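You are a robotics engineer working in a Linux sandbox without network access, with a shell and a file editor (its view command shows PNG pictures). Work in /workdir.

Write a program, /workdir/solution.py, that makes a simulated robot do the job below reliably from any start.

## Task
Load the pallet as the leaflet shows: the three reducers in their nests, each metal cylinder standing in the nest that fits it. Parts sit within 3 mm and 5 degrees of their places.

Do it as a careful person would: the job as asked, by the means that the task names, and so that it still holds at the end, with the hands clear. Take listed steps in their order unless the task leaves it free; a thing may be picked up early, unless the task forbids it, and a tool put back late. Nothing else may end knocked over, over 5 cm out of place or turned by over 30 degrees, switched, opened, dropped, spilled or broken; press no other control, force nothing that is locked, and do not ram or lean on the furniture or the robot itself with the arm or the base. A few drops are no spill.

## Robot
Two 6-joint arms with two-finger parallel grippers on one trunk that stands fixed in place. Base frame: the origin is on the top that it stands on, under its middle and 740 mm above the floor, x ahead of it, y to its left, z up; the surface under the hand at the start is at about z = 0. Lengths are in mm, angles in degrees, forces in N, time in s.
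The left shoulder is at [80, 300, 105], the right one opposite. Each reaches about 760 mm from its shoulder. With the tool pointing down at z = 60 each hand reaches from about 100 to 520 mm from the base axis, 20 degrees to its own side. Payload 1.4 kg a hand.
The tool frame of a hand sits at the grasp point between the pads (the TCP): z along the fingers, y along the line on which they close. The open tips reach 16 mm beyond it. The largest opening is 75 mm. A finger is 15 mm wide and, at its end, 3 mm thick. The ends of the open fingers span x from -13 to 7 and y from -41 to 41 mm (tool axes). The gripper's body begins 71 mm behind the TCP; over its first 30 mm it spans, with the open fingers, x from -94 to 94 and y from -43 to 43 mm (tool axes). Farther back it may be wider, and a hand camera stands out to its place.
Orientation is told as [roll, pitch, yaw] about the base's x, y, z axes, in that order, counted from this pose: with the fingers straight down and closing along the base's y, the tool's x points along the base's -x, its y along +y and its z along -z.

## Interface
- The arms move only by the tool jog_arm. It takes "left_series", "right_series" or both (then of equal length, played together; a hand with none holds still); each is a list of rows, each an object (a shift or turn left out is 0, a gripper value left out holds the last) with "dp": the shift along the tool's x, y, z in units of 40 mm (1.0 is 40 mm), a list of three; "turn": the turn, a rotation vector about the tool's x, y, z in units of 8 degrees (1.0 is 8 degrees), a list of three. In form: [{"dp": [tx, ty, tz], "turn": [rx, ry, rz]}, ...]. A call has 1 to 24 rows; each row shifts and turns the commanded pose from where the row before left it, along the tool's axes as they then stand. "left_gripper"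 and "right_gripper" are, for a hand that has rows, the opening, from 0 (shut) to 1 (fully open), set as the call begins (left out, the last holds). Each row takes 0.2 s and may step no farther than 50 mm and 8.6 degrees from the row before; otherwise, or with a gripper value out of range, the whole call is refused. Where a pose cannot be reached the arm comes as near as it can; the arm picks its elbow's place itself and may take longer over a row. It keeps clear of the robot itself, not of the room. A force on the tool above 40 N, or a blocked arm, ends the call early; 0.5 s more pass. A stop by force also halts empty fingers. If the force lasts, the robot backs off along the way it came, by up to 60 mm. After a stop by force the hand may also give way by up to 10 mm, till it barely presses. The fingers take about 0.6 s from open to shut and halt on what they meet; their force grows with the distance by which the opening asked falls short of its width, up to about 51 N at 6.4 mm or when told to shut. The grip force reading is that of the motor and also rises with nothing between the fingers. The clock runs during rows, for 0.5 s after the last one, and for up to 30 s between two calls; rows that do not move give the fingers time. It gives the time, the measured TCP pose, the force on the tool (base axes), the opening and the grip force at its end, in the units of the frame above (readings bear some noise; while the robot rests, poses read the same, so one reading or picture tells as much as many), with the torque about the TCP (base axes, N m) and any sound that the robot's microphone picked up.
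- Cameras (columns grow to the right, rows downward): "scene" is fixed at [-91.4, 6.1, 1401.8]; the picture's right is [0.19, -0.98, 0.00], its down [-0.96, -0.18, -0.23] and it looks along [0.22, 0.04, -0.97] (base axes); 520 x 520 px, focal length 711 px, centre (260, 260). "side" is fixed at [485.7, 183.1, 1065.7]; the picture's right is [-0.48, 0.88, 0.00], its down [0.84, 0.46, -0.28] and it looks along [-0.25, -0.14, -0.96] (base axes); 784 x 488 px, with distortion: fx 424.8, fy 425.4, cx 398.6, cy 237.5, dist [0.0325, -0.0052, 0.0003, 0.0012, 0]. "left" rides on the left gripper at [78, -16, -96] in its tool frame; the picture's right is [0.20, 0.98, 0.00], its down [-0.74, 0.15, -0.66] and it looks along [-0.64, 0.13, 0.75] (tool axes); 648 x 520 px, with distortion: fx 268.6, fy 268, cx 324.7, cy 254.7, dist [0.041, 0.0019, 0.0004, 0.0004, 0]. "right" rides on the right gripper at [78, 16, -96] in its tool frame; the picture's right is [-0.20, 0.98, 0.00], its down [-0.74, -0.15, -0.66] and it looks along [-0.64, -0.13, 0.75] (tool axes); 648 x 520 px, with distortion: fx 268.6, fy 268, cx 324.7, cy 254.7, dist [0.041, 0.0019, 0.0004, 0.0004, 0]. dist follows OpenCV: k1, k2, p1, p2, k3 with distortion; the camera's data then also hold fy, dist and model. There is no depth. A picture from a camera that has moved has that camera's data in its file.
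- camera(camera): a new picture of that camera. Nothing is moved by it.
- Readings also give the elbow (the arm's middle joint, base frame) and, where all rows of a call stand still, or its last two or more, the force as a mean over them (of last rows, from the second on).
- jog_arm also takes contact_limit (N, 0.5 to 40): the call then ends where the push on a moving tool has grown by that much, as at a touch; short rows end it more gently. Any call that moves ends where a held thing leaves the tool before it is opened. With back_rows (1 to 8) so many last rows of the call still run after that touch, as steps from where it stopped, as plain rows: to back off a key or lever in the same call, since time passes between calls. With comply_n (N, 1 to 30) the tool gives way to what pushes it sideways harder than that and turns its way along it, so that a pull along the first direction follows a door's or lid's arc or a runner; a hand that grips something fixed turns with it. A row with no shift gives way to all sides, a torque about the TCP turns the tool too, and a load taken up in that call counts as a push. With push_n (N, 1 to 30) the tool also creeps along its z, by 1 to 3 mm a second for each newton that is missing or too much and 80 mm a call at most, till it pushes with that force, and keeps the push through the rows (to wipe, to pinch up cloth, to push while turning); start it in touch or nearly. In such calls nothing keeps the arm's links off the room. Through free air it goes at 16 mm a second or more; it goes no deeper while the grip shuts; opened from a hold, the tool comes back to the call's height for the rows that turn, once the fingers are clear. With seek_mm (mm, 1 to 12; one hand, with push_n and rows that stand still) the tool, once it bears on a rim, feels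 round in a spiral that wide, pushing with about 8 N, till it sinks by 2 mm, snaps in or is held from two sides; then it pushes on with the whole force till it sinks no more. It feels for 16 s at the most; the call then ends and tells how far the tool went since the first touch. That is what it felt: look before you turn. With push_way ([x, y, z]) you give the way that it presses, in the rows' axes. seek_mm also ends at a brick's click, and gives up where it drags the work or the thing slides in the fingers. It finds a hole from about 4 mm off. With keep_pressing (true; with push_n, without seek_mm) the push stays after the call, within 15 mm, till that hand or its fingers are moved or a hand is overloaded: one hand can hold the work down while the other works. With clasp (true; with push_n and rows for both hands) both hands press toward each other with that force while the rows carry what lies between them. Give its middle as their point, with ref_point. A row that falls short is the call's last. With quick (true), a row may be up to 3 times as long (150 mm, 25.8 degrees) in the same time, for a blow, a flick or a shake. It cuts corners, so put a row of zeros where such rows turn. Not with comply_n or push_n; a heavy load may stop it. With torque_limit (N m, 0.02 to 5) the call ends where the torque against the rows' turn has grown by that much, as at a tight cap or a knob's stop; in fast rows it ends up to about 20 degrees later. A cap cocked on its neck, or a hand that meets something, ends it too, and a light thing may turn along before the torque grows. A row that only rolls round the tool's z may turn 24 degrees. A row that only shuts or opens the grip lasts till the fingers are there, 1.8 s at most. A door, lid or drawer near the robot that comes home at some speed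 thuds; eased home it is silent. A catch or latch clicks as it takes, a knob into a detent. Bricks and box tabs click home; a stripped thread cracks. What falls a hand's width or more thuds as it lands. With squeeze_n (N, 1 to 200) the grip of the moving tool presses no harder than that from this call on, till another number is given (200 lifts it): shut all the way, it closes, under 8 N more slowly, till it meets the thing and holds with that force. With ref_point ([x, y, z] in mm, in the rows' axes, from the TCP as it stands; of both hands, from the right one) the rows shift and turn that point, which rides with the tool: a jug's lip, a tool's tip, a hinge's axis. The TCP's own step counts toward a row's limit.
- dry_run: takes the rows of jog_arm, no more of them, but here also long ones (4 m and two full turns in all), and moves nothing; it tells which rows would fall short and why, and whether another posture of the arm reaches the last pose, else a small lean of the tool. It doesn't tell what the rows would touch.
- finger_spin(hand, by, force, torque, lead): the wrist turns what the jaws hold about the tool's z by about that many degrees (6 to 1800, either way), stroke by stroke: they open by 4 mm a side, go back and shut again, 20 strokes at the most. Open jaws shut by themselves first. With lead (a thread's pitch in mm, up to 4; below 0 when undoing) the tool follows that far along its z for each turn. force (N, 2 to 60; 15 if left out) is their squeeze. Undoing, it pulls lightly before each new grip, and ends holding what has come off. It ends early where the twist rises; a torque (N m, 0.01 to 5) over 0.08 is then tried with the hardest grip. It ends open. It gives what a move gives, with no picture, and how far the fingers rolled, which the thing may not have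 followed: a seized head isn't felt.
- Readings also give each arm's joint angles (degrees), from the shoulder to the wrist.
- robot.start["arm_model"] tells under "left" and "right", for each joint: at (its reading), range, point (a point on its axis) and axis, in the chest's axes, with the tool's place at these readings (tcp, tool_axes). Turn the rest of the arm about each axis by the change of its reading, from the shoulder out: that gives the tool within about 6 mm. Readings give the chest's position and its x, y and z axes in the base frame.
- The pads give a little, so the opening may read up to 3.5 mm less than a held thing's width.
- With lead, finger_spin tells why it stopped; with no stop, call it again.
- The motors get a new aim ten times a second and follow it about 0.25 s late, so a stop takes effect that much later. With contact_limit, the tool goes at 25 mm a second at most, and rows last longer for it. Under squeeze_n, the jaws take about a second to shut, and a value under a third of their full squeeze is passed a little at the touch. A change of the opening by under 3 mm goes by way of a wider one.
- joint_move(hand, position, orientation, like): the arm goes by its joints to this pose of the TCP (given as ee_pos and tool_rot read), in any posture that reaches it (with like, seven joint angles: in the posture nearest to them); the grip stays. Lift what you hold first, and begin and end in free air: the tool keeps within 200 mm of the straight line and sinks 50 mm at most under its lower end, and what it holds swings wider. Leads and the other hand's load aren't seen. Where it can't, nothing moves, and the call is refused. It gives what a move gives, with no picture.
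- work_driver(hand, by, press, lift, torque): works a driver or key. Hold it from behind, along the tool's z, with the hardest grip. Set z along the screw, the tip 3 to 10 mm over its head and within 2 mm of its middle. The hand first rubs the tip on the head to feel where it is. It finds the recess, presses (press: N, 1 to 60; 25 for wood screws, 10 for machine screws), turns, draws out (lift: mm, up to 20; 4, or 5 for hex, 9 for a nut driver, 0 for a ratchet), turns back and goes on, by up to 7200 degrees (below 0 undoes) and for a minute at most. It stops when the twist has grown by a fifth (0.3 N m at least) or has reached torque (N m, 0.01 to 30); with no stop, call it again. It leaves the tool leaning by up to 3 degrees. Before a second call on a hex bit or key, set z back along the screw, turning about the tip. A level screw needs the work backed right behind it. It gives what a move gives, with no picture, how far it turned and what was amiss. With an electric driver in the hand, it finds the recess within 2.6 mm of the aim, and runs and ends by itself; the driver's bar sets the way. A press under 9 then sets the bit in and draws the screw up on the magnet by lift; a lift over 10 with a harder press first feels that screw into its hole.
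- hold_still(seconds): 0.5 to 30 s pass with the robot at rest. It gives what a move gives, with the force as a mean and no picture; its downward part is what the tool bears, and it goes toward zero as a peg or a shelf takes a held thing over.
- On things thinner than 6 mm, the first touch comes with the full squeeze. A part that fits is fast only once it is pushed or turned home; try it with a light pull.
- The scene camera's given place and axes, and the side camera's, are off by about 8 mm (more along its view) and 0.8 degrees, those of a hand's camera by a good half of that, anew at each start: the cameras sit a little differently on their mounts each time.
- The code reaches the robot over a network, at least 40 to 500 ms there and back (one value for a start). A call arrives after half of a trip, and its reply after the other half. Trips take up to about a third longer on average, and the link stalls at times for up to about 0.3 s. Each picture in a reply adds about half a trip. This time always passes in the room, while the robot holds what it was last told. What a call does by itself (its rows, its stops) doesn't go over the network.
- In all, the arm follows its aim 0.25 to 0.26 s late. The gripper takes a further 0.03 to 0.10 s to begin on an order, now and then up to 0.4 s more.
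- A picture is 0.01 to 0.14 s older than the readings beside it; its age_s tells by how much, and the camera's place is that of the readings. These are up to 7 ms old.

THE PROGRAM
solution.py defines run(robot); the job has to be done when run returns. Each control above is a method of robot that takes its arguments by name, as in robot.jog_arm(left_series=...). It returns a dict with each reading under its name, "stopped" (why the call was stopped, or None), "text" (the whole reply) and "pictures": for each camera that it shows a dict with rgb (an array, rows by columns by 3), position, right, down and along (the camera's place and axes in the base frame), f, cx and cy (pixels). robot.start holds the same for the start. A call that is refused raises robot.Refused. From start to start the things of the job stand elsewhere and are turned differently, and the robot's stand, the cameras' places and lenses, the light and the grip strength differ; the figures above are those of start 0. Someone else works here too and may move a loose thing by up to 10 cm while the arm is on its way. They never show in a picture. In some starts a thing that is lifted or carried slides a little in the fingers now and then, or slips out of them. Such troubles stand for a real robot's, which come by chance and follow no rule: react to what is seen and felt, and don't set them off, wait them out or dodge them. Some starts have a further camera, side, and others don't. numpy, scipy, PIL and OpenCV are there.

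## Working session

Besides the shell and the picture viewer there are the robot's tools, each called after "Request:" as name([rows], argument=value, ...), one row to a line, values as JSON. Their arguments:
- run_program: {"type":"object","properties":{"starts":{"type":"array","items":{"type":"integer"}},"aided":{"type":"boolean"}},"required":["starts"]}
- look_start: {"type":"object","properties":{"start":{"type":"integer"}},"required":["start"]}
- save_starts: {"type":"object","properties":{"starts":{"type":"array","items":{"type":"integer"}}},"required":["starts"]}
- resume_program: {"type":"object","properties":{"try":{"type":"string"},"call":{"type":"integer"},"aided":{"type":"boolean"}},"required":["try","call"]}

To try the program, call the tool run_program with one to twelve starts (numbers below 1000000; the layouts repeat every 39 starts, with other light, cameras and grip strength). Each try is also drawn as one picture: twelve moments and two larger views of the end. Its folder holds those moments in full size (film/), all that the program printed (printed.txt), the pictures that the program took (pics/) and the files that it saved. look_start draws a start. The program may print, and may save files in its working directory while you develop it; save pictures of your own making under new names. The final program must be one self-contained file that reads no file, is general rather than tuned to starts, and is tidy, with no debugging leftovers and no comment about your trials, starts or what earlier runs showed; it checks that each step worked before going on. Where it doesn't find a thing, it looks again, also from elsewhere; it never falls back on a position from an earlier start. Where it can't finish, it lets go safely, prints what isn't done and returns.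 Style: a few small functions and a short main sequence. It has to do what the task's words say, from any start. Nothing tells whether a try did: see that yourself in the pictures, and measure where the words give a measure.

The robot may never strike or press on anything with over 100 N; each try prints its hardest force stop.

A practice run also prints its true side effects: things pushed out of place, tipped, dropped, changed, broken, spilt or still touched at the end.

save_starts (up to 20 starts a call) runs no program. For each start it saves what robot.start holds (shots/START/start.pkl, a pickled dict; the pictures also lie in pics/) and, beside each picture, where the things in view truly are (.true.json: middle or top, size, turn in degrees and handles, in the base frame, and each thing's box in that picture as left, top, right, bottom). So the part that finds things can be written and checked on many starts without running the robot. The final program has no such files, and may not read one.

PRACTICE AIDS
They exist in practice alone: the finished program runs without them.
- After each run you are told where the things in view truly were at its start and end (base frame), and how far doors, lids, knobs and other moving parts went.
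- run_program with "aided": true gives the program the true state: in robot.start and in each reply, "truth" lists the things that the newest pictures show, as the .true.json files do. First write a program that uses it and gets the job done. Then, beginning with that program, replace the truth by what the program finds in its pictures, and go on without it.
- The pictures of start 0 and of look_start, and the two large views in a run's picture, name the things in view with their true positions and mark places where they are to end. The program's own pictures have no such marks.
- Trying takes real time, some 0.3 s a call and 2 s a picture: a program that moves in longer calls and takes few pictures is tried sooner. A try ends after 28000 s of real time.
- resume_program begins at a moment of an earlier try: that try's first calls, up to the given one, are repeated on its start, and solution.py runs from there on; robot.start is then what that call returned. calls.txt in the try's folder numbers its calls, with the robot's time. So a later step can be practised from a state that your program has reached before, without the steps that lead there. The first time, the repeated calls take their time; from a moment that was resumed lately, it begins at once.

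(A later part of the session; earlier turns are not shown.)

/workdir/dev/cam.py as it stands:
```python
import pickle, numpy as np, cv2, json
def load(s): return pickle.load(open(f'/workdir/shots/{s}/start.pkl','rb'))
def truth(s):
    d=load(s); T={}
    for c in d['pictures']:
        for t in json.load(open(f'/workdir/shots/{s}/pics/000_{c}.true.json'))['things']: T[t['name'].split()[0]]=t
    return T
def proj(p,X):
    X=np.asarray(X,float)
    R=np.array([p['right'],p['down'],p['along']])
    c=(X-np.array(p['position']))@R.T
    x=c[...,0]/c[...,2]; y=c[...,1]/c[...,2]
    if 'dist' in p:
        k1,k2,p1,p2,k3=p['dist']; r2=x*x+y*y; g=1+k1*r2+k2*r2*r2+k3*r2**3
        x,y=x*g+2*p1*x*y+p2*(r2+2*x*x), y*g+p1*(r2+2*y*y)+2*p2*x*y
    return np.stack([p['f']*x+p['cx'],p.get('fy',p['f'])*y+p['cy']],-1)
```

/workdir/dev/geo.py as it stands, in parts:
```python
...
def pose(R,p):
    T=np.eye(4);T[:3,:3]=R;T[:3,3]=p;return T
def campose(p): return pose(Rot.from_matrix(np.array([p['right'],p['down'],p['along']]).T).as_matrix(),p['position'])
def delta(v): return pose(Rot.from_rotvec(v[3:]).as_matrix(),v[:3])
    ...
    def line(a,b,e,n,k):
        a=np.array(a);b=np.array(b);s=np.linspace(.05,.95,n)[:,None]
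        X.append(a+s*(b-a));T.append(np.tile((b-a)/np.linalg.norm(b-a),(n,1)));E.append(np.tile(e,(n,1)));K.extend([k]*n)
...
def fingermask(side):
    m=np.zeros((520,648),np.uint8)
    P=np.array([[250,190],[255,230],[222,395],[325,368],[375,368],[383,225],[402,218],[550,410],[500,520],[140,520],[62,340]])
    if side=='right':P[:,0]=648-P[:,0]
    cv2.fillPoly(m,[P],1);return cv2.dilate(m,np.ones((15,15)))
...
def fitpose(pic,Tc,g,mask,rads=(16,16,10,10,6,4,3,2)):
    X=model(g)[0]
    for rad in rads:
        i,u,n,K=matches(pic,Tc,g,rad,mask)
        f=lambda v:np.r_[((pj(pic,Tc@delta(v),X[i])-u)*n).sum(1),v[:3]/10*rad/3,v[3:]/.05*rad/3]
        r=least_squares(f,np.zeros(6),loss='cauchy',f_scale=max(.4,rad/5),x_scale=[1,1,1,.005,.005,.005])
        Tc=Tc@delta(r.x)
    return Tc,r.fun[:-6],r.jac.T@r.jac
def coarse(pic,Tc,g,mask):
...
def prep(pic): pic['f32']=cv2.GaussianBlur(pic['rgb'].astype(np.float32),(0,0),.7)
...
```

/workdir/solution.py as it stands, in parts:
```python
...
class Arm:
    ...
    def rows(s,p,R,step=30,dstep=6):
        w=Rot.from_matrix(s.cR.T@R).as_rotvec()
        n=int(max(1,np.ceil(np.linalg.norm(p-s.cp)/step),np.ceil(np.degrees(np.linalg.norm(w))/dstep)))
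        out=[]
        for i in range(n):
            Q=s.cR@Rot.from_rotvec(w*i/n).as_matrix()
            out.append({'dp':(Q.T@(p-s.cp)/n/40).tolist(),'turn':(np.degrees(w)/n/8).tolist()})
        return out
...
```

View /workdir/view/a.png

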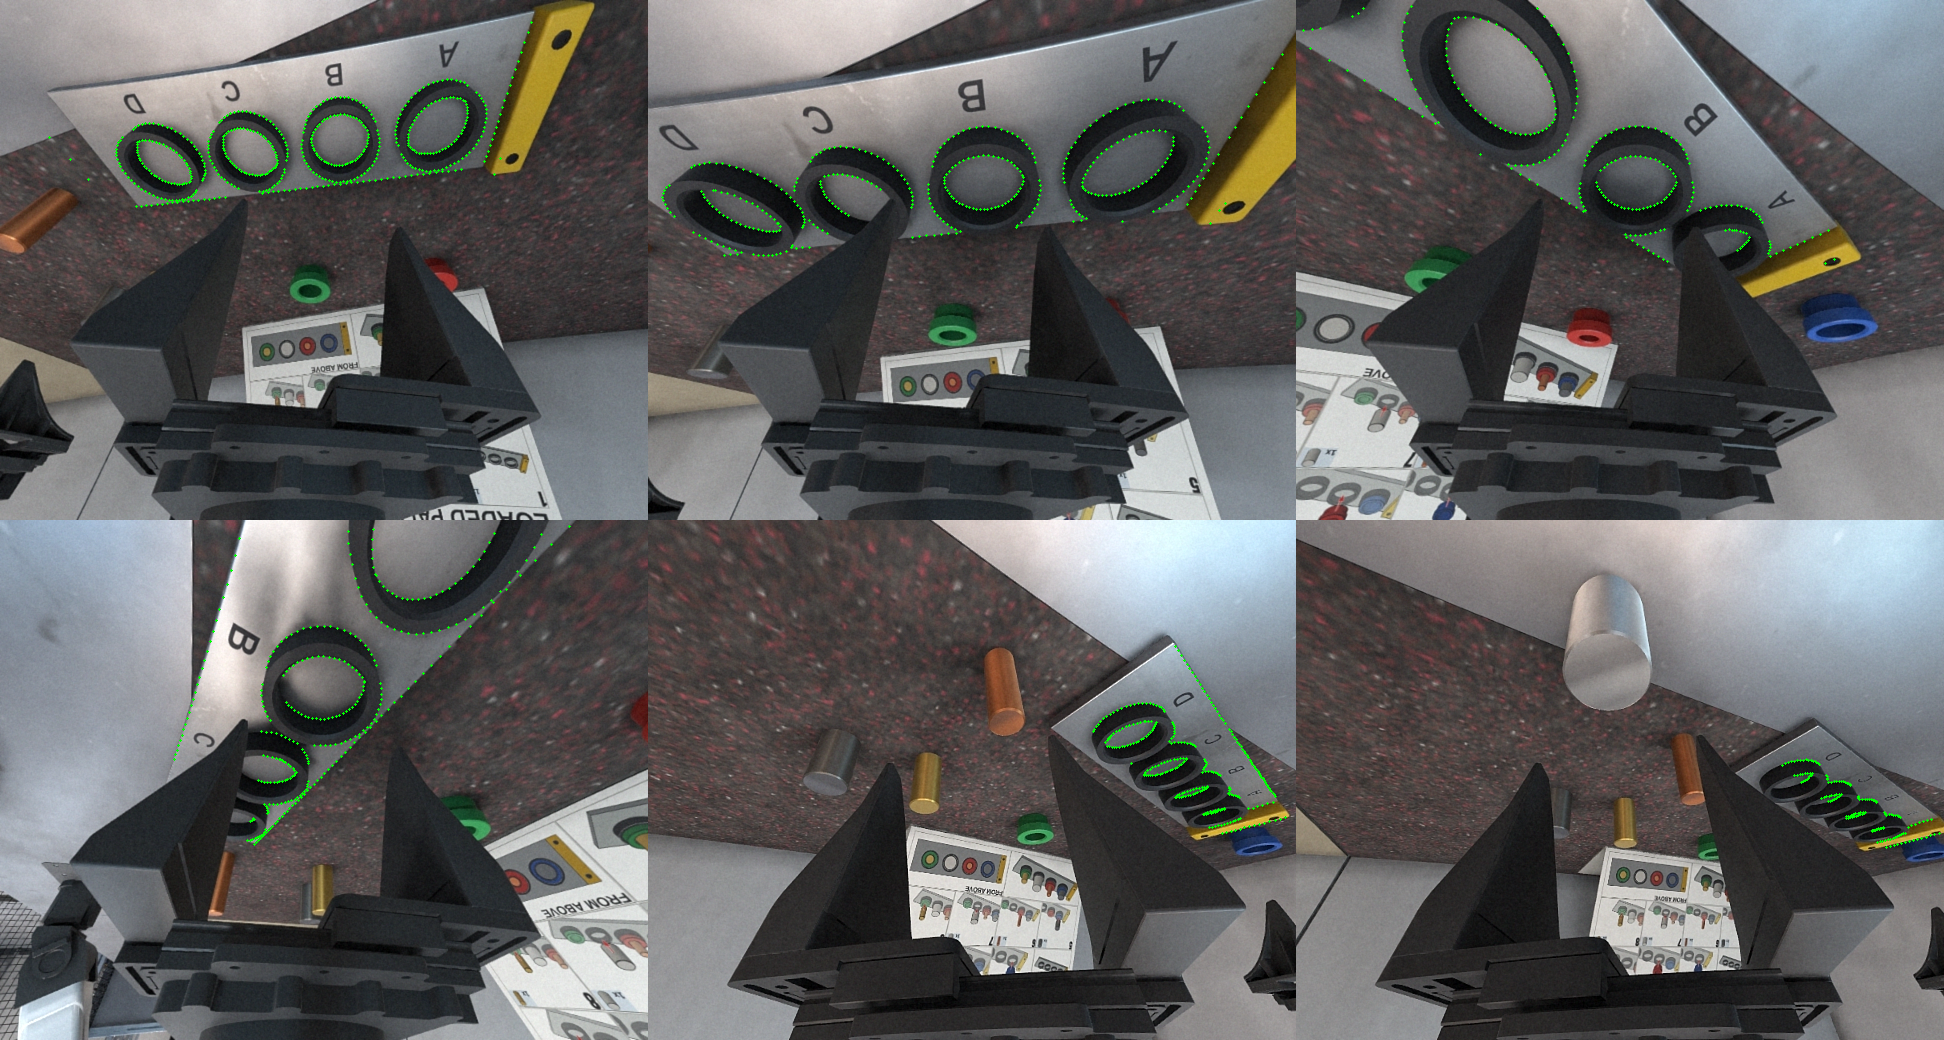

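```bash
cd /workdir
cat > dev/ik.py <<'E'
import numpy as np
from scipy.spatial.transform import Rotation as Rot
DOWN=np.diag([-1.,1,-1])
PTS=np.array([[60,0,64],[80,0,105],[80,0,369],[325,0,429],[364.4,0,355],[325,0,319.8]])
AX=np.array([[0,0,-1],[0,1,0],[0,1,0],[0,1,0],[1,0,0],[0,0,1.]])
REF=np.array([0,0,90,90,90,0.])
LO=np.array([-148,-88,2,-88,2,-118.]);HI=np.array([173,118,175,88,178,118.])
SG={'left':1,'right':-1}
def rod(a,t):
    K=np.array([[0,-a[2],a[1]],[a[2],0,-a[0]],[-a[1],a[0],0]]);return np.eye(3)+np.sin(t)*K+(1-np.cos(t))*K@K
def fk(side,q,full=False):
    s=SG[side];R=np.eye(3);t=np.array([0,300.*s,0]);ps=[];ax=[];Fs=[]
    for p,a,d in zip(PTS,AX*[s,1,s],np.radians(q-REF)):
        ps.append(R@p+t);ax.append(R@a)
        Q=rod(a,d);t=t+R@(p-Q@p);R=R@Q;Fs.append((R,t))
    T=np.eye(4);T[:3,3]=R@[281,0,188.7]+t;T[:3,:3]=R@DOWN
    return (T,np.array(ps),np.array(ax),Fs) if full else T
def ik(side,T):
    s=SG[side];R=T[:3,:3]
    w=T[:3,3]+R@[-44,0,-166.3]-[60,300*s,105]
    th=np.arctan2(w[1],w[0]);B=rod([0,0,1],-th);R=B@R
    z=R[:,2];pitch=np.arctan2(-z[0],-z[2]);q5=np.arcsin(z[1])
    R6=(rod([0,1,0],pitch)@rod([1,0,0],q5)).T@R@DOWN;q6=np.arctan2(R6[1,0],R6[0,0])
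    x,h=np.hypot(w[0],w[1])-20+74*np.sin(pitch),w[2]+74*np.cos(pitch)
    a,b=264,np.hypot(245,60);c=(x*x+h*h-a*a-b*b)/(2*a*b)
    if abs(c)>1:return None
    e=np.arccos(c);q2=np.arctan2(x,h)-np.arctan2(b*np.sin(e),a+b*c);q3=e-np.arctan2(245,60)
    return REF+np.degrees([-s*th,q2,q3,pitch-q2-q3,s*q5,s*q6])
if __name__=='__main__':
    rng=np.random.default_rng(0)
    for side in SG:
        for i in range(3):
            q=np.array([0,25,75,70,90,0])+rng.uniform(-30,30,6);print(np.round(ik(side,fk(side,q))-q,3))
    print(fk('left',np.array([0.54, 24.79, 76.48, 78.59, 88.85, 0.9])).round(3),fk('right',np.array([0.47, 25.57, 73.85, 80.82, 88.72, 0.89])).round(3))
E
python3 dev/ik.py
sed '/^if __name__/,$d' dev/ik.py > /tmp/ik.py
cat /tmp/ik.py - > solution.py <<'E'
import pickle
def tool(p,yaw,tilt):
    T=np.eye(4);T[:3,:3]=Rot.from_euler('ZY',[yaw,-tilt],degrees=True).as_matrix()@DOWN;T[:3,3]=p;return T
LOG=[]
class Arm:
    def __init__(s,robot,side):
        s.robot=robot;s.side=side;s.read(robot.start);s.cmd=s.T.copy()
    def read(s,r):
        s.r=r;s.T=np.eye(4);s.T[:3,3]=r[s.side+'_ee_pos'];s.T[:3,:3]=Rot.from_euler('xyz',r[s.side+'_tool_rot'],degrees=True).as_matrix()@DOWN
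        s.q=np.array(r[s.side+'_joint angles'])[[0,1,3,4,5,6]]
    def goq(s,q,**kw):
        q0=ik(s.side,s.cmd);T=fk(s.side,q)
        n=int(max(1,np.ceil(np.linalg.norm(T[:3,3]-s.cmd[:3,3])/25),np.ceil(np.linalg.norm(q-q0)/5)));rows=[]
        for i in range(1,n+1):
            T=fk(s.side,q0+(q-q0)*i/n);D=np.linalg.inv(s.cmd)@T;s.cmd=T
            rows.append({'dp':(D[:3,3]/40).tolist(),'turn':(Rot.from_matrix(D[:3,:3]).as_rotvec(degrees=True)/8).tolist()})
        for i in range(0,n,24): r=s.robot.jog_arm(**{s.side+'_series':rows[i:i+24]},**kw)
        qp=s.q;s.read(r)
        LOG.append(dict(kind='move',side=s.side,cmd=q,cmd0=q0,q0=qp,q=s.q,T=s.T,F=r[s.side+'_ft_force'],t=r['time'],stopped=r['stopped']))
    def pic(s,cam=None):
        r=s.robot.camera(camera=cam or s.side)
        LOG.append(dict(kind='pic',side=s.side,q=s.q,T=s.T,cam=cam or s.side,pic=r['pictures'][cam or s.side],w=s.r[s.side+'_grip_width']))
def run(robot):
    rng=np.random.default_rng(1)
    tr={t['name']:t for t in robot.start['truth']};P=tr['loading pallet'];a=np.radians(P['yaw'])
    arms=[Arm(robot,'left'),Arm(robot,'right')]
    park=lambda A:A.goq(ik(A.side,tool([260,SG[A.side]*380,190],SG[A.side]*22,15)))
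    for A in arms:park(A)
    for A in arms:
        n=0
        for k in range(3000):
            c=np.array(P['centre'][:2])+rng.uniform(-120,130)*np.array([np.cos(a),np.sin(a)])
            d=c-[60,300*SG[A.side]];yaw=np.degrees(np.arctan2(d[1],d[0]))+rng.uniform(-50,50);tilt=rng.uniform(-3,30);z=rng.uniform(110,190)
            back=(z-20)*np.tan(np.radians(tilt+15))*rng.uniform(.3,1)
            p=np.r_[c-back*np.array([np.cos(np.radians(yaw)),np.sin(np.radians(yaw))]),z]
            T=tool(p,yaw,tilt);q=ik(A.side,T);cam=T@[78,0,-96,1]
            if q is None or (q<LO+4).any() or (q>HI-4).any() or p[0]>400 or np.hypot(*cam[:2])<110 or np.hypot(*(cam[:2]-[60,300*SG[A.side]]))<120:continue
            A.goq(q);A.pic();n+=1
            if n%4==0:
                for j in range(4):A.goq(q+rng.uniform(-2.5,2.5,6))
            if n==24:break
        park(A)
    pickle.dump((LOG,tr),open('log.pkl','wb'))
E
```

```text
[-0. -0.  0. -0.  0.  0.]
[ 0.  0. -0.  0.  0.  0.]
[-0.  0.  0. -0.  0. -0.]
[-0. -0.  0. -0. -0. -0.]
[ 0.  0. -0.  0.  0.  0.]
[ 0.  0. -0.  0.  0.  0.]
[[-1.00000e+00 -6.00000e-03  2.00000e-03  3.99235e+02]
 [-6.00000e-03  1.00000e+00 -2.00000e-02  2.92774e+02]
 [-2.00000e-03 -2.00000e-02 -1.00000e+00  1.15275e+02]
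 [ 0.00000e+00  0.00000e+00  0.00000e+00  1.00000e+00]] [[-1.00000e+00  7.00000e-03 -4.00000e-03  4.00414e+02]
 [ 7.00000e-03  1.00000e+00  2.20000e-02 -2.92809e+02]
 [ 5.00000e-03  2.20000e-02 -1.00000e+00  1.22178e+02]
 [ 0.00000e+00  0.00000e+00  0.00000e+00  1.00000e+00]]
```

Request:
run_program(starts=[7,1,14], aided=true)

```text
start 7: the program ran to its end; ended at 226 s after 148 calls; force stops 0; side effects: none; picture: runs/005_start7/film.png
truly, at the start (base frame, mm): loading pallet middle [266.0, -15.0, 16.0], turned 104.0 degrees; blue reducer middle [330.0, 283.0, 16.0], turned 33.0 degrees; red reducer middle [529.0, 254.0, 16.0], turned 22.0 degrees; green reducer middle [187.0, 278.0, 16.0], turned 94.0 degrees; steel cylinder middle [302.0, -298.0, 29.0], turned 132.0 degrees; copper cylinder middle [359.0, -409.0, 38.0], turned -55.0 degrees; aluminium cylinder middle [419.0, -61.0, 35.0], turned 20.0 degrees; brass cylinder middle [171.0, -371.0, 33.0], turned -44.0 degrees; leaflet middle [623.0, -82.0, 133.0], turned -86.0 degrees
truly, at the end (base frame, mm): loading pallet middle [266.0, -15.0, 16.0], turned 104.0 degrees; blue reducer middle [330.0, 283.0, 16.0], turned 33.0 degrees; red reducer middle [529.0, 254.0, 16.0], turned 22.0 degrees; green reducer middle [187.0, 278.0, 16.0], turned 94.0 degrees; steel cylinder middle [302.0, -298.0, 29.0], turned 132.0 degrees; copper cylinder middle [359.0, -409.0, 38.0], turned -55.0 degrees; aluminium cylinder middle [419.0, -61.0, 35.0], turned 20.0 degrees; brass cylinder middle [171.0, -371.0, 33.0], turned -44.0 degrees

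start 1: the program ran to its end; ended at 216 s after 148 calls; force stops 0; side effects: none; picture: runs/005_start1/film.png
truly, at the start (base frame, mm): loading pallet middle [254.0, -24.0, 16.0], turned -107.0 degrees; blue reducer middle [493.0, 12.0, 16.0], turned 9.0 degrees; red reducer middle [254.0, 419.0, 16.0], turned -148.0 degrees; green reducer middle [317.0, 316.0, 16.0], turned -78.0 degrees; steel cylinder middle [419.0, -67.0, 29.0], turned -110.0 degrees; copper cylinder middle [415.0, -393.0, 38.0], turned -147.0 degrees; aluminium cylinder middle [281.0, -320.0, 35.0], turned -179.0 degrees; brass cylinder middle [450.0, -457.0, 33.0], turned 38.0 degrees; leaflet middle [654.0, 4.0, 133.0], turned -87.0 degrees
truly, at the end (base frame, mm): loading pallet middle [254.0, -24.0, 16.0], turned -107.0 degrees; blue reducer middle [493.0, 12.0, 16.0], turned 9.0 degrees; red reducer middle [254.0, 419.0, 16.0], turned -148.0 degrees; green reducer middle [317.0, 316.0, 16.0], turned -78.0 degrees; steel cylinder middle [419.0, -67.0, 29.0], turned -110.0 degrees; copper cylinder middle [415.0, -393.0, 38.0], turned -147.0 degrees; aluminium cylinder middle [281.0, -320.0, 35.0], turned -179.0 degrees; brass cylinder middle [450.0, -457.0, 33.0], turned 38.0 degrees

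start 14: the program ran to its end; ended at 243 s after 148 calls; force stops 0; side effects: none; picture: runs/005_start14/film.png
truly, at the start (base frame, mm): loading pallet middle [245.0, 38.0, 16.0], turned -101.0 degrees; blue reducer middle [494.0, 66.0, 16.0], turned -100.0 degrees; red reducer middle [451.0, 302.0, 16.0], turned -142.0 degrees; green reducer middle [367.0, 538.0, 16.0], turned 102.0 degrees; steel cylinder middle [418.0, -5.0, 29.0], turned -177.0 degrees; copper cylinder middle [453.0, -62.0, 38.0], turned 46.0 degrees; aluminium cylinder middle [452.0, -368.0, 35.0], turned 79.0 degrees; brass cylinder middle [530.0, -222.0, 33.0], turned -100.0 degrees; leaflet middle [666.0, 54.0, 133.0], turned -93.0 degrees
truly, at the end (base frame, mm): loading pallet middle [245.0, 38.0, 16.0], turned -101.0 degrees; blue reducer middle [494.0, 66.0, 16.0], turned -100.0 degrees; red reducer middle [451.0, 302.0, 16.0], turned -142.0 degrees; green reducer middle [367.0, 538.0, 16.0], turned 102.0 degrees; steel cylinder middle [418.0, -5.0, 29.0], turned -177.0 degrees; copper cylinder middle [453.0, -62.0, 38.0], turned 46.0 degrees; aluminium cylinder middle [452.0, -368.0, 35.0], turned 79.0 degrees; brass cylinder middle [530.0, -222.0, 33.0], turned -100.0 degrees; belt pulley middle [345.0, -776.0, 10.0], turned -90.0 degrees
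```

```bash
cd /workdir/dev; cat > cal1.py <<'E'
from geo import *
import ik as K
g=np.array([-116.5,83,8,33.4,25.7,8,26,2,-192.5,192.2,54.7,-192.5,-168.5,55.])
out={}
for s in (7,1,14):
    L,tr=pickle.load(open(f'/workdir/runs/005_start{s}/log.pkl','rb'));t=tr['loading pallet']
    P=pose(Rot.from_euler('z',t['yaw'],degrees=True).as_matrix(),[*t['centre'][:2],0]);res=[];last={}
    for k,e in enumerate(L):
        if e['kind']!='pic':continue
        pic=e['pic'];prep(pic);m=fingermask(e['side']);T0=np.linalg.inv(P)@campose(pic)
        best=None
        for init in ([T0@last[e['side']]] if e['side'] in last else [])+[None]:
            T=coarse(pic,T0,g,m) if init is None else init
            try:T,r,H=fitpose(pic,T,g,m)
            except Exception as x:continue
            n=(abs(r)<.4).sum()
            if best is None or n>best[0]:best=(n,T,r,H)
            if n>.75*len(r) and n>150:break
        n,T,r,H=best;good=n>.7*len(r) and n>100
        if good:last[e['side']]=np.linalg.inv(T0)@T
        res.append(dict(side=e['side'],q=e['q'],Tt=e['T'],Tc=P@T,T0=campose(pic),good=good,H=H,n=n,mv=L[k-1]))
    out[s]=res;print(s,sum(r['good'] for r in res),len(res))
pickle.dump(out,open('cal1.pkl','wb'))
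for r in out[7][::3]:
    D=r['Tc']@np.linalg.inv(r['T0']);print(r['side'],r['good'],r['n'],np.round(r['Tc'][:3,3]-r['T0'][:3,3],1),np.round(Rot.from_matrix(D[:3,:3]).as_rotvec(degrees=True),1),r['q'])
r=out[7][0];print((np.linalg.inv(r['Tt'])@r['T0']).round(4));r=out[1][-1];print((np.linalg.inv(r['Tt'])@r['T0']).round(4))
E
time python3 cal1.py
```

```text
7 48 48
1 48 48
14 48 48
left True 418 [ 4.9  6.1 -6.2] [ 1.4  1.7 -0.1] [57.9 21.9 70.  78.9 94.7 32.1]
left True 431 [ 5.   4.1 -3.4] [ 1.4  2.2 -0.4] [ 46.   -7.2  95.7  78.9  84.7 -29.6]
left True 437 [ 6.5  4.2 -4.3] [1.2 2.4 0.1] [ 50.    3.5  92.5  79.3  87.1 -24. ]
left True 427 [ 3.7  6.1 -5.6] [ 1.4  1.5 -0.3] [55.3 11.2 84.8 75.2 95.4 30.2]
left True 318 [ 3.5  4.4 -6.2] [ 1.6  2.1 -0.4] [ 46.5  -0.2 101.8  60.8  76.2 -34.3]
left True 364 [ 6.4  4.7 -4.2] [ 1.5  2.3 -0. ] [ 54.   10.9  86.3  72.5  86.6 -13.1]
left True 196 [ 6.1  3.5 -8.1] [2.  1.6 0. ] [ 57.1  36.7  47.4  78.2  80.2 -32.4]
left True 389 [ 5.1  7.2 -6.4] [ 1.4  1.7 -0.1] [57.6 19.3 81.8 72.3 93.5 37.5]
right True 335 [ 3.9 -9.  -3. ] [-3.8 -1.5 -1.6] [ 46.1 -23.6 119.9  57.   84.7 -10.7]
right True 402 [ 2.9 -6.2 -8.6] [-3.8 -2.4 -0.5] [ 53.9   4.5  99.7  62.9 101.8  44.9]
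right True 339 [ 5.7 -2.8  0.4] [-3.8 -1.9  0.3] [ 52.8  12.9  83.7  75.7  86.2 -15.4]
right True 458 [ 1.5 -2.8 -9.4] [-3.9 -3.3  0.5] [56.9 24.  74.6 79.8 91.4 43.2]
right True 357 [8.8 1.2 4.6] [-3.6 -2.3  0. ] [ 59.5  26.2  72.6  82.2  90.6 -37.3]
right True 462 [ 3.2 -4.  -9.7] [-3.4 -3.5 -0.3] [68.1 27.2 64.2 80.4 95.1 41.4]
right True 356 [ 6.2 -4.6  3.3] [-4.2 -1.4 -0.7] [ 47.3   2.3  98.2  64.1  75.9 -44. ]
right True 334 [ 6.3 -5.   1. ] [-3.9 -1.6 -0.3] [ 47.4   7.6  95.5  67.7  86.3 -15. ]
[[ 2.06800e-01 -7.36000e-01 -6.44700e-01  7.73086e+01]
 [ 9.78400e-01  1.57800e-01  1.33700e-01 -1.67658e+01]
 [ 3.30000e-03 -6.58400e-01  7.52700e-01 -9.74835e+01]
 [ 0.00000e+00  0.00000e+00  0.00000e+00  1.00000e+00]]
[[-2.08700e-01 -7.40400e-01 -6.38900e-01  7.75226e+01]
 [ 9.78000e-01 -1.55500e-01 -1.39200e-01  1.52189e+01]
 [ 3.80000e-03 -6.53900e-01  7.56600e-01 -9.65938e+01]
 [ 0.00000e+00  0.00000e+00  0.00000e+00  1.00000e+00]]
real	0m17.674s
user	0m17.461s
sys	0m0.343s
```

```bash
cd /workdir/dev; cat > cal2.py <<'E'
from geo import *
import ik as K
np.set_printoptions(suppress=True,linewidth=200,precision=2)
out=pickle.load(open('cal1.pkl','rb'))
MASS=[0,1.2,1.0,.45,.4,.7];COM=np.array([[70,0,90],[80,0,240],[200,0,420],[340,0,390],[335,0,350],[320,0,270.]])
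def torque(side,q):
    T,ps,ax,Fs=K.fk(side,q,True);c=np.array([R@p+t for (R,t),p in zip(Fs,COM)])
    return np.array([sum(m*9.81e-3*np.cross(x-ps[j],[0,0,-1])@ax[j] for m,x in zip(MASS[j:],c[j:])) for j in range(6)])
for s,res in out.items():
  for side in ('left','right'):
    D=[r for r in res if r['side']==side and r['n']>250];M=np.linalg.inv(D[0]['Tt'])@D[0]['T0']
    for r in D:
        r['qq']=K.ik(side,r['Tt']);r['tau']=torque(side,r['qq']);r['sg']=np.sign(r['q']-r['mv']['q0'])
    for name,use in (('off',(0,0,0)),('off+flex',(1,0,0)),('off+flex+dir',(1,1,0)),('off+flex+gsign',(1,0,1))):
        def f(v,raw=False):
            o=[]
            for r in D:
                dq=v[:6]+use[0]*v[15:21]*r['tau']+use[1]*v[21:27]*r['sg']+use[2]*v[21:27]*np.tanh(r['tau']/.05)
                T=delta(np.r_[v[12:14],0,0,0,np.radians(v[14])])@K.fk(side,r['qq']+dq)@M@delta(np.r_[v[6:9],np.radians(v[9:12])])
                E=np.linalg.inv(r['Tc'])@T;o.append(np.r_[E[:3,3],Rot.from_matrix(E[:3,:3]).as_rotvec(degrees=True)])
            o=np.array(o)
            if raw:return o
            return np.r_[(o/[.5,.5,.5,.15,.15,.15]).ravel(),v[:6]/3,v[6:9]/4,v[9:12]/.4,v[12:14]/2,v[14]/.3,v[15:]/1]
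        r=least_squares(f,np.zeros(27));v=r.x
        print(s,side[0],name,len(D),'rms',f(v,1).std(0),'off',v[:6],'mnt',v[6:12],*(['fl',v[16:21]] if use[0] else []),*(['b',v[21:]] if use[1]+use[2] else []))
E
time python3 cal2.py
```

```text
7 l off 21 rms [0.83 1.13 0.78 0.17 0.35 0.33] off [-0.61  0.93  0.29  0.9  -0.25 -0.68] mnt [ 2.   -2.15  1.76  0.4  -0.19 -0.21]
7 l off+flex 21 rms [0.82 1.05 0.75 0.14 0.33 0.34] off [-0.54  0.2  -0.35  0.6  -0.16 -0.53] mnt [ 2.2  -1.82  1.29  0.64 -0.2  -0.23] fl [ 0.06  0.19  0.08 -1.81 -0.1 ]
7 l off+flex+dir 21 rms [0.86 0.96 0.61 0.13 0.16 0.23] off [-0.37 -0.1  -0.88  0.51 -0.19 -0.35] mnt [ 2.02 -0.55  1.14  0.38 -0.18 -0.21] fl [ 0.11  0.35 -0.06 -0.44 -0.03] b [-0.14 -0.14 -0.01  0.11 -0.04  0.25]
7 l off+flex+gsign 21 rms [0.87 1.03 0.77 0.14 0.31 0.31] off [-0.51  0.1  -0.11  0.13 -0.14 -0.5 ] mnt [ 2.3  -1.75  0.69  0.99 -0.15 -0.19] fl [ 0.07  0.15  0.24  0.   -0.07] b [-0.    0.01 -0.01  0.16 -0.5  -1.46]
7 r off 23 rms [1.09 0.82 0.88 0.18 0.31 0.29] off [0.47 0.46 1.52 0.29 4.55 0.61] mnt [-5.87  1.35 -6.8  -0.08  0.18  0.33]
7 r off+flex 23 rms [0.95 0.82 0.77 0.15 0.3  0.3 ] off [ 0.49 -0.61 -1.32  0.75  4.53  0.71] mnt [-5.91 -1.22 -5.    0.02  0.12  0.29] fl [ 0.12  0.44  0.5  -0.72 -0.23]
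7 r off+flex+dir 23 rms [0.57 0.71 0.59 0.16 0.16 0.21] off [ 0.62 -0.42 -2.77  0.73  4.52  0.74] mnt [-5.89 -0.27 -4.96 -0.1   0.12  0.29] fl [ 0.14  0.69  0.37 -0.45 -0.06] b [-0.15 -0.09  0.06  0.13 -0.07  0.29]
7 r off+flex+gsign 23 rms [0.91 0.82 0.76 0.15 0.29 0.27] off [ 0.48 -0.51 -1.2   0.28  4.54  0.68] mnt [-5.88 -1.07 -5.11  0.05  0.13  0.29] fl [ 0.12  0.44  0.43  0.21 -0.18] b [ 0.   -0.06 -0.13  0.45 -0.12 -3.66]
1 l off 23 rms [0.86 0.77 0.81 0.2  0.22 0.22] off [ 0.64  0.45  0.65 -2.42  0.45  0.65] mnt [-0.24 -5.06  3.72  0.33 -0.01 -0.01]
1 l off+flex 23 rms [0.76 0.69 0.65 0.18 0.23 0.2 ] off [ 0.66 -0.36 -1.49 -2.21  0.48  0.77] mnt [-0.13 -7.1   4.84  0.42  0.01  0.  ] fl [ 0.09  0.34  0.59 -0.66 -0.03]
1 l off+flex+dir 23 rms [0.65 0.69 0.5  0.18 0.14 0.16] off [ 0.76 -0.21 -2.64 -2.17  0.45  0.79] mnt [ 0.01 -6.42  4.82  0.33  0.03  0.01] fl [ 0.1   0.53  0.39 -0.22  0.01] b [-0.12 -0.04  0.04  0.05 -0.02  0.13]
1 l off+flex+gsign 23 rms [0.72 0.68 0.63 0.18 0.24 0.2 ] off [ 0.67 -0.34 -1.24 -2.7   0.47  0.77] mnt [-0.05 -6.97  4.67  0.48  0.04  0.02] fl [ 0.09  0.32  0.47  0.26 -0.03] b [-0.   -0.04 -0.14  0.48 -0.18 -0.57]
1 r off 24 rms [0.91 0.57 0.94 0.18 0.25 0.29] off [ 0.66  0.83 -0.38 -1.51  0.69  0.19] mnt [-4.1  -5.44 -9.36  0.21  0.13  0.22]
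1 r off+flex 24 rms [0.82 0.6  0.93 0.17 0.26 0.27] off [ 0.68  0.31  0.68 -1.67  0.71  0.3 ] mnt [ -3.98  -5.24 -10.01   0.26   0.11   0.2 ] fl [ 0.05 -0.14  0.09 -0.65 -0.09]
1 r off+flex+dir 24 rms [0.73 0.58 0.87 0.18 0.14 0.15] off [ 0.79  0.26  0.81 -1.72  0.7   0.4 ] mnt [ -4.09  -5.33 -10.16   0.11   0.11   0.2 ] fl [ 0.06 -0.16  0.39 -0.   -0.  ] b [-0.19  0.01  0.05  0.07 -0.08  0.16]
1 r off+flex+gsign 24 rms [0.82 0.61 0.93 0.16 0.26 0.26] off [ 0.68  0.27  0.63 -1.53  0.71  0.3 ] mnt [-3.96 -5.24 -9.89  0.2   0.12  0.2 ] fl [ 0.06 -0.14  0.11 -0.88 -0.08] b [ 0.    0.03  0.07 -0.1   0.09 -1.66]
14 l off 23 rms [1.05 0.9  1.05 0.26 0.43 0.35] off [-0.57  0.22  0.43  0.28  0.43 -1.23] mnt [-0.82 -5.31  1.85  0.64 -0.39 -0.28]
14 l off+flex 23 rms [1.06 0.88 0.96 0.25 0.42 0.35] off [-0.59 -0.37 -0.39  0.27  0.42 -1.19] mnt [-0.76 -6.08  2.22  0.74 -0.35 -0.25] fl [ 0.07  0.14  0.47 -0.79 -0.07]
14 l off+flex+dir 23 rms [0.91 0.8  0.7  0.22 0.2  0.22] off [-0.5  -0.73 -1.09  0.1   0.31 -1.12] mnt [-0.48 -5.39  2.4   0.57 -0.26 -0.18] fl [ 0.14  0.3   1.    0.02 -0.02] b [-0.09 -0.1   0.    0.19  0.01  0.41]
14 l off+flex+gsign 23 rms [1.06 0.88 0.97 0.25 0.42 0.35] off [-0.57 -0.34 -0.32  0.2   0.42 -1.17] mnt [-0.74 -6.04  2.12  0.76 -0.34 -0.24] fl [ 0.08  0.13  0.43 -0.32 -0.06] b [ 0.   -0.04 -0.04  0.05 -0.09 -1.22]
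14 r off 21 rms [1.07 0.61 1.29 0.18 0.47 0.39] off [-0.46  0.56  0.69  1.47  1.81 -0.99] mnt [-5.22 -3.16  3.64  0.28  0.19  0.29]
14 r off+flex 21 rms [0.93 0.59 1.32 0.18 0.47 0.37] off [-0.49  0.09  0.15  1.26  1.82 -0.96] mnt [-5.18 -3.6   3.46  0.43  0.18  0.28] fl [ 0.04  0.12  0.55 -1.3   0.07]
14 r off+flex+dir 21 rms [0.79 0.55 0.79 0.15 0.22 0.18] off [-0.32 -0.24  0.55  1.    1.82 -0.76] mnt [-5.06 -2.06  2.24  0.31  0.17  0.27] fl [ 0.08  0.14  0.26 -0.11  0.04] b [-0.2  -0.1   0.02  0.19  0.09  0.37]
14 r off+flex+gsign 21 rms [0.95 0.58 1.29 0.19 0.44 0.36] off [-0.5   0.11  0.15  0.67  1.79 -1.05] mnt [-5.31 -3.36  2.76  0.78  0.14  0.25] fl [0.04 0.11 0.52 1.23 0.05] b [ 0.    0.01  0.02  0.31 -0.6   0.97]
real	0m18.649s
user	0m18.792s
sys	0m0.048s
```

```bash
cd /workdir/dev; cat > cal3.py <<'E'
import re
src=open('cal2.py').read()
src=src.replace("M=np.linalg.inv(D[0]['Tt'])@D[0]['T0']","M=mount(s,side)").replace("K.ik(side,r['Tt'])","K.ik(side,r['T0']@np.linalg.inv(M))").replace(",('off+flex+gsign',(1,0,1))","").replace("('off+flex',(1,0,0)),","")
from geo import *
from cam import load
import ik as K
def mount(s,side):
    d=load(s);T=pose(Rot.from_euler('xyz',d[side+'_tool_rot'],degrees=True).as_matrix()@K.DOWN,d[side+'_ee_pos'])
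    return np.linalg.inv(T)@campose(d['pictures'][side])
exec(src)
np.set_printoptions(precision=4)
for side in ('left','right'):
    Ms=np.array([mount(s,side) for s in range(40)]);print(Ms.mean(0)[:3],Ms.std(0).max(0))
print(sorted(set((load(s)['pictures']['left']['f'],load(s)['pictures']['left']['rgb'].shape) for s in range(40))))
import matplotlib;matplotlib.use('Agg');import matplotlib.pyplot as plt
fig,ax=plt.subplots(4,6,figsize=(18,10))
for k,(s,side) in enumerate([(7,'left'),(7,'right'),(1,'left'),(14,'right')]):
    L,_=pickle.load(open(f'/workdir/runs/005_start{s}/log.pkl','rb'));L=[e for e in L if e['kind']=='move' and e['side']==side]
    for j in range(6):
        x=np.array([e['cmd'][j]-e['q0'][j] for e in L]);y=np.array([e['cmd'][j]-e['q'][j] for e in L])
        ax[k,j].scatter(np.clip(x,-6,6)+np.sign(x)*np.log(np.maximum(abs(x)/6,1)),y,s=10,c=[e['q'][1] for e in L]);ax[k,j].grid()
plt.tight_layout();plt.savefig('/workdir/view/a.png',dpi=90)
E
python3 cal3.py
```

```text
7 l off 21 rms [0.73 0.98 0.6  0.17 0.18 0.2 ] off [-0.53  0.84  0.9   0.45 -0.19 -0.53] mnt [ 1.68  1.11  1.45  0.28 -0.35 -0.35]
7 l off+flex+dir 21 rms [0.57 0.88 0.55 0.13 0.11 0.19] off [-0.39  0.11 -0.74  0.5  -0.18 -0.26] mnt [ 1.78  0.45  1.51  0.19 -0.35 -0.35] fl [0.09 0.31 0.23 0.3  0.01] b [-0.13 -0.12 -0.   -0.02 -0.13 -0.1 ]
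7 r off 23 rms [0.85 0.87 0.67 0.2  0.24 0.17] off [ 0.45  0.41  1.85 -0.02  4.52  0.45] mnt [-3.98  3.36 -5.5  -0.32  0.24  0.33]
7 r off+flex+dir 23 rms [0.29 0.73 0.43 0.11 0.08 0.12] off [ 0.6  -0.41 -2.61  0.68  4.54  0.68] mnt [-4.18  0.68 -3.4  -0.4   0.21  0.31] fl [0.13 0.68 0.38 0.03 0.01] b [-0.17 -0.11  0.03 -0.03 -0.2  -0.11]
1 l off 23 rms [0.78 0.8  0.86 0.2  0.29 0.13] off [ 0.63  0.55  1.14 -2.95  0.41  0.64] mnt [-0.32 -2.29  3.03  0.31 -0.08 -0.08]
1 l off+flex+dir 23 rms [0.5  0.63 0.53 0.13 0.12 0.12] off [ 0.74 -0.17 -4.07 -2.12  0.44  0.85] mnt [-0.24 -5.64  5.26  0.13 -0.09 -0.09] fl [0.11 0.79 0.43 0.81 0.02] b [-0.14 -0.08 -0.02 -0.08 -0.14 -0.2 ]
1 r off 24 rms [1.04 0.55 0.73 0.19 0.21 0.16] off [ 0.85  0.79  0.43 -2.35  0.62  0.31] mnt [-3.5  -1.5  -9.76  0.22  0.05  0.14]
1 r off+flex+dir 24 rms [0.65 0.56 0.57 0.13 0.1  0.13] off [ 0.93  0.14  0.51 -1.96  0.66  0.57] mnt [-3.3  -3.63 -9.74 -0.03  0.06  0.15] fl [ 0.07 -0.03  0.41  0.43  0.01] b [-0.17  0.04  0.07 -0.07 -0.22 -0.23]
14 l off 23 rms [0.7  0.85 0.91 0.26 0.2  0.14] off [-0.4   0.07  1.39 -0.53  0.39 -1.  ] mnt [-0.61 -1.03  0.56  0.54 -0.44 -0.34]
14 l off+flex+dir 23 rms [0.58 0.82 0.52 0.13 0.11 0.08] off [-0.38 -0.63 -1.48 -0.    0.34 -0.95] mnt [-0.58 -3.52  2.39  0.38 -0.42 -0.32] fl [0.13 0.4  0.76 0.39 0.01] b [-0.1  -0.1  -0.02 -0.05 -0.18 -0.11]
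14 r off 21 rms [0.81 0.46 0.87 0.13 0.14 0.11] off [-0.29  0.69  1.02  1.07  1.8  -0.42] mnt [-3.15 -0.64  3.63 -0.03  0.16  0.22]
14 r off+flex+dir 21 rms [0.48 0.44 0.68 0.1  0.09 0.07] off [-0.29 -0.09  0.82  1.12  1.79 -0.32] mnt [-3.12 -1.75  3.23 -0.21  0.17  0.23] fl [0.07 0.08 0.42 0.9  0.01] b [-0.18 -0.07  0.03  0.03 -0.08 -0.1 ]
[[  0.2029  -0.7387  -0.6428  78.2289]
 [  0.9792   0.153    0.1333 -16.2364]
 [ -0.0001  -0.6565   0.7543 -96.9516]] [0.0011 0.001  0.0011 0.2483]
[[ -0.2028  -0.7388  -0.6427  78.1376]
 [  0.9792  -0.1529  -0.1331  16.2338]
 [  0.0001  -0.6564   0.7544 -96.2269]] [0.0011 0.001  0.0011 0.9913]
[(268.6, (520, 648, 3))]Traceback (most recent call last):
  File "/workdir/dev/cal3.py", line 15, in <module>
    import matplotlib;matplotlib.use('Agg');import matplotlib.pyplot as plt
    ^^^^^^^^^^^^^^^^^
ModuleNotFoundError: No module named 'matplotlib'
```

```bash
cd /workdir/dev; cat > fr.py <<'E'
from geo import *
from cam import load
import ik as K
np.set_printoptions(suppress=True,linewidth=200,precision=2)
def mount(s,side):
    d=load(s);T=pose(Rot.from_euler('xyz',d[side+'_tool_rot'],degrees=True).as_matrix()@K.DOWN,d[side+'_ee_pos'])
    return np.linalg.inv(T)@campose(d['pictures'][side])
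for side in K.SG: print(np.array([mount(s,side)[2,3] for s in range(40)]))
im=np.full((4*220,6*300,3),255,np.uint8)
for k,(s,side) in enumerate([(7,'left'),(7,'right'),(1,'left'),(14,'right')]):
    LL,_=pickle.load(open(f'/workdir/runs/005_start{s}/log.pkl','rb'));L=[e for e in LL if e['kind']=='move' and e['side']==side]
    for j in range(6):
        x=np.array([e['cmd'][j]-e['q0'][j] for e in L]);y=np.array([e['cmd'][j]-e['q'][j] for e in L])
        x=np.clip(x,-4,4)+np.sign(x)*np.log(np.maximum(abs(x)/4,1))
        ox,oy=j*300+150,k*220+110
        for t in range(-3,4):cv2.line(im,(ox-140,oy+t*33),(ox+140,oy+t*33),(220,220,220) if t else (0,0,0))
        for t in range(-4,5):cv2.line(im,(ox+t*20,oy-100),(ox+t*20,oy+100),(220,220,220) if t else (0,0,0))
        for a,b in zip(x,y):cv2.circle(im,(int(ox+a*20),int(oy-b*33)),2,(200,0,0),-1)
    M=mount(0,side);M[:3,3]=[78.2,-16.2*K.SG[side],-96.5]
    c=np.array([K.ik(side,campose(e['pic'])@np.linalg.inv(M))-K.ik(side,e['T']) for e in LL if e['kind']=='pic' and e['side']==side]);print('creep',c.mean(0),c.std(0))
cv2.imwrite('/workdir/view/a.png',im)
E
python3 fr.py
```

```text
[-96.52 -96.94 -96.86 -96.87 -96.67 -97.17 -96.91 -97.1  -97.01 -97.16 -96.83 -97.3  -97.   -96.68 -97.42 -97.1  -97.   -96.57 -96.78 -96.88 -97.19 -96.96 -96.87 -97.24 -96.74 -97.19 -96.87 -96.81
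 -97.17 -96.95 -97.08 -96.98 -97.11 -96.78 -96.82 -96.92 -97.16 -97.07 -96.76 -96.62]
[-96.43 -96.35 -96.3  -96.23 -96.17 -96.45 -96.34 -96.14 -95.76 -96.31 -96.37 -96.08 -96.05 -96.29 -96.26 -96.5  -96.39 -96.19 -96.26 -96.28 -96.24 -96.15 -96.16 -96.33 -96.09 -96.13 -96.09 -96.19
 -96.17 -96.13 -96.37 -96.46 -96.12 -96.39 -96.17 -96.13 -96.05 -96.11 -96.19 -96.26]
creep [-0.1   0.01 -0.14  0.13 -0.12 -0.05] [0.06 0.05 0.11 0.18 0.15 0.44]
creep [ 0.29  0.18 -0.13  0.01  0.1   0.3 ] [0.07 0.1  0.16 0.25 0.16 0.47]
creep [-0.03  0.03 -0.15  0.08 -0.14 -0.03] [0.04 0.06 0.11 0.25 0.14 0.41]
creep [ 0.16  0.22 -0.21 -0.07  0.06  0.18] [0.09 0.11 0.25 0.26 0.2  0.55]
```

View /workdir/view/a.png

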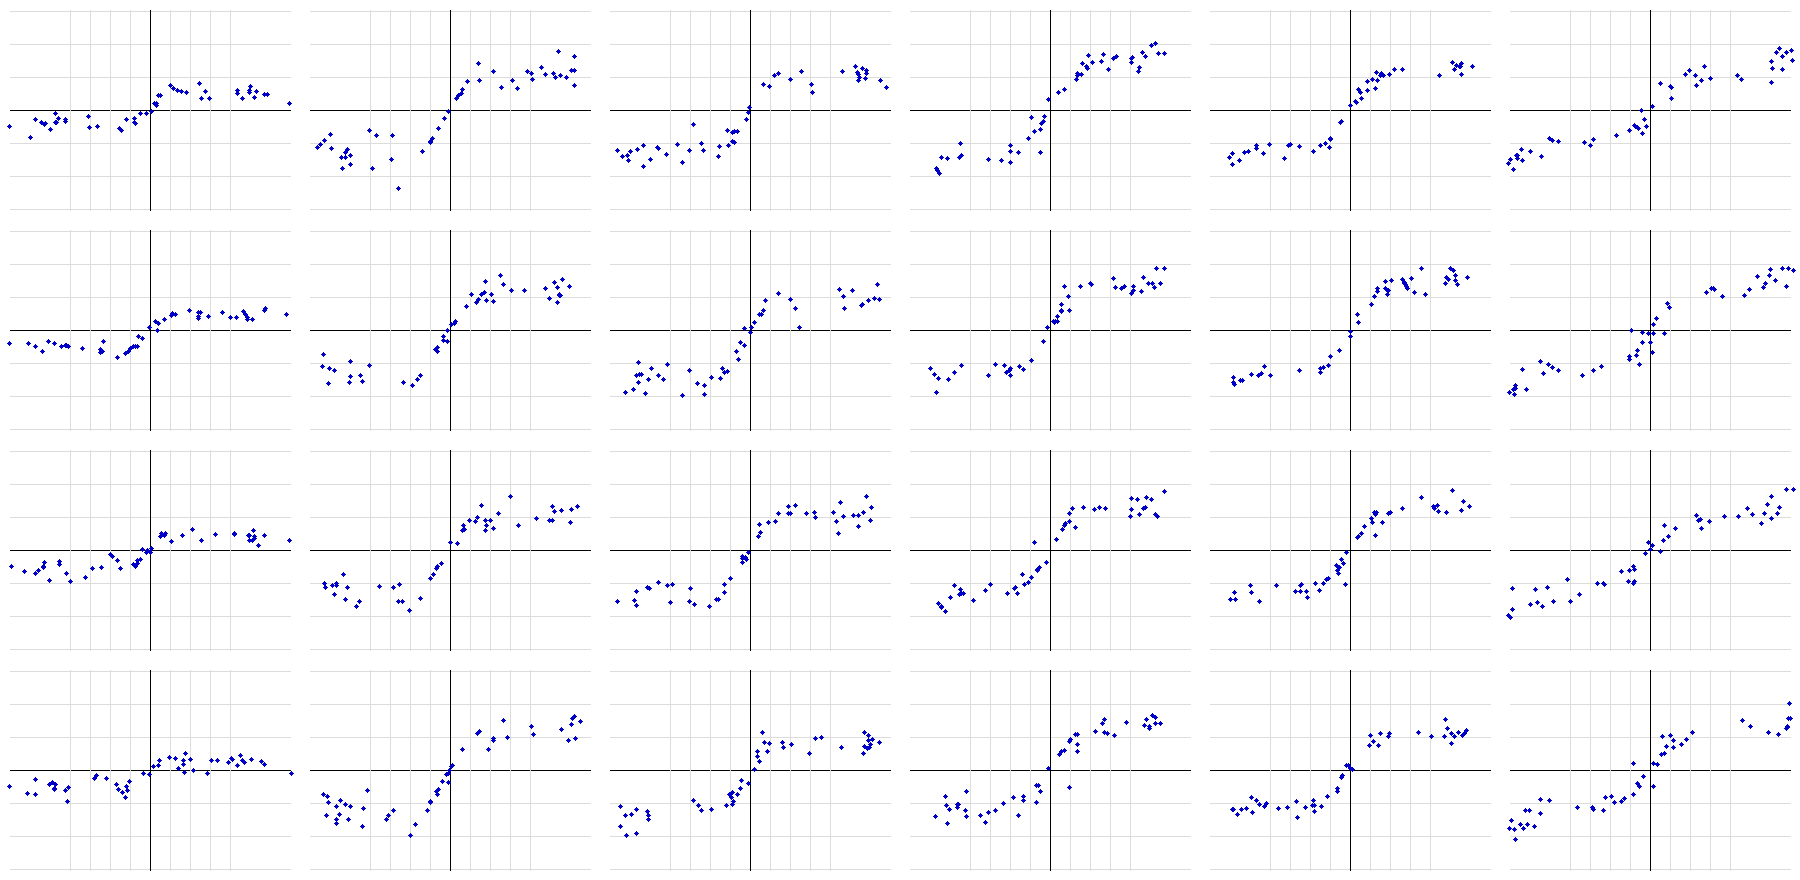

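```bash
cd /workdir
sed '/^def run/,$d' solution.py > dev/exp2.py
cat dev/exp2.py - > solution.py <<'E'
BAND=np.array([.45,1.25,1.2,1.35,1.2,1.2])
def play(s,qs,**kw):
    rows=[]
    for q in qs:
        T=fk(s.side,q);D=np.linalg.inv(s.cmd)@T;s.cmd=T
        rows.append({'dp':(D[:3,3]/40).tolist(),'turn':(Rot.from_matrix(D[:3,:3]).as_rotvec(degrees=True)/8).tolist()})
    r=s.robot.jog_arm(**{s.side+'_series':rows},**kw);s.read(r);s.q=ik(s.side,s.T)
    if r['stopped']:print(r['stopped'])
def err(s,q):
    T=fk(s.side,q);return np.r_[s.T[:3,3]-T[:3,3],Rot.from_matrix(s.T[:3,:3]@T[:3,:3].T).as_rotvec(degrees=True),s.q-q]
def A_(s,q,n=2,w=.25):
    q0=s.q.copy();d=q-q0;lead=BAND*np.tanh(d/w)
    play(s,[q0+d*i/n+lead for i in range(1,n+1)])
def A2(s,q,n=2,w=.15):
    q0=s.q.copy();d=q-q0;lead=BAND*np.tanh(d/w)
    play(s,[q0+d*i/n+lead for i in range(1,n+1)]+[q+lead]*2+[q])
def B_(s,q,n=2,amp=1.5,m=8,hold=1):
    q0=s.q.copy();d=q-q0
    qs=[q0+d*min(1,(i+1)/n)+BAND*[1,1,-1,1,1,1]*amp*(-1)**i*min(1,(n+m-1-i)/m) for i in range(n+m)]
    play(s,[x for x in qs for k in range(hold)])
def run(robot):
    rng=np.random.default_rng(1);out={}
    A=Arm(robot,'left')
    for k in range(8):
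        r=rng.uniform(250,400);th=rng.uniform(-50,10);p=np.array([60+r*np.cos(np.radians(th)),300+r*np.sin(np.radians(th)),150]);p[0]=min(p[0],400)
        yaw=th+rng.uniform(-30,30);Q=lambda dp:ik('left',tool(p+dp,yaw,15))
        for name,f in (('A',A_),('A2',A2),('B1.2',lambda s,q:B_(s,q,amp=1.2)),('B2',lambda s,q:B_(s,q,amp=2)),('B1.3h',lambda s,q:B_(s,q,amp=1.3,hold=2))):
            A.goq(Q(rng.uniform(-8,8,3)));E=[]
            for dp in ([0,0,0],[0,0,0],[0,0,0],[0,0,-8],[0,0,-20]):
                f(A,Q(dp));E.append(err(A,Q(dp)))
            A.read(robot.hold_still(seconds=2));A.q=ik('left',A.T);E.append(err(A,Q(dp)))
            out.setdefault(name,[]).append(E)
    np.set_printoptions(suppress=True,precision=2,linewidth=150)
    pickle.dump(out,open('out.pkl','wb'))
    for i in range(3):
        A.read(robot.hold_still(seconds=2));r=robot.camera(camera='left')['pictures']['left']
        print(np.linalg.inv(A.T)@np.r_[r['position'],1])
    R=Arm(robot,'right');R.read(robot.hold_still(seconds=2));r=robot.camera(camera='right')['pictures']['right']
    print(np.linalg.inv(R.T)@np.r_[r['position'],1])
E
```

```text
(no output)
```

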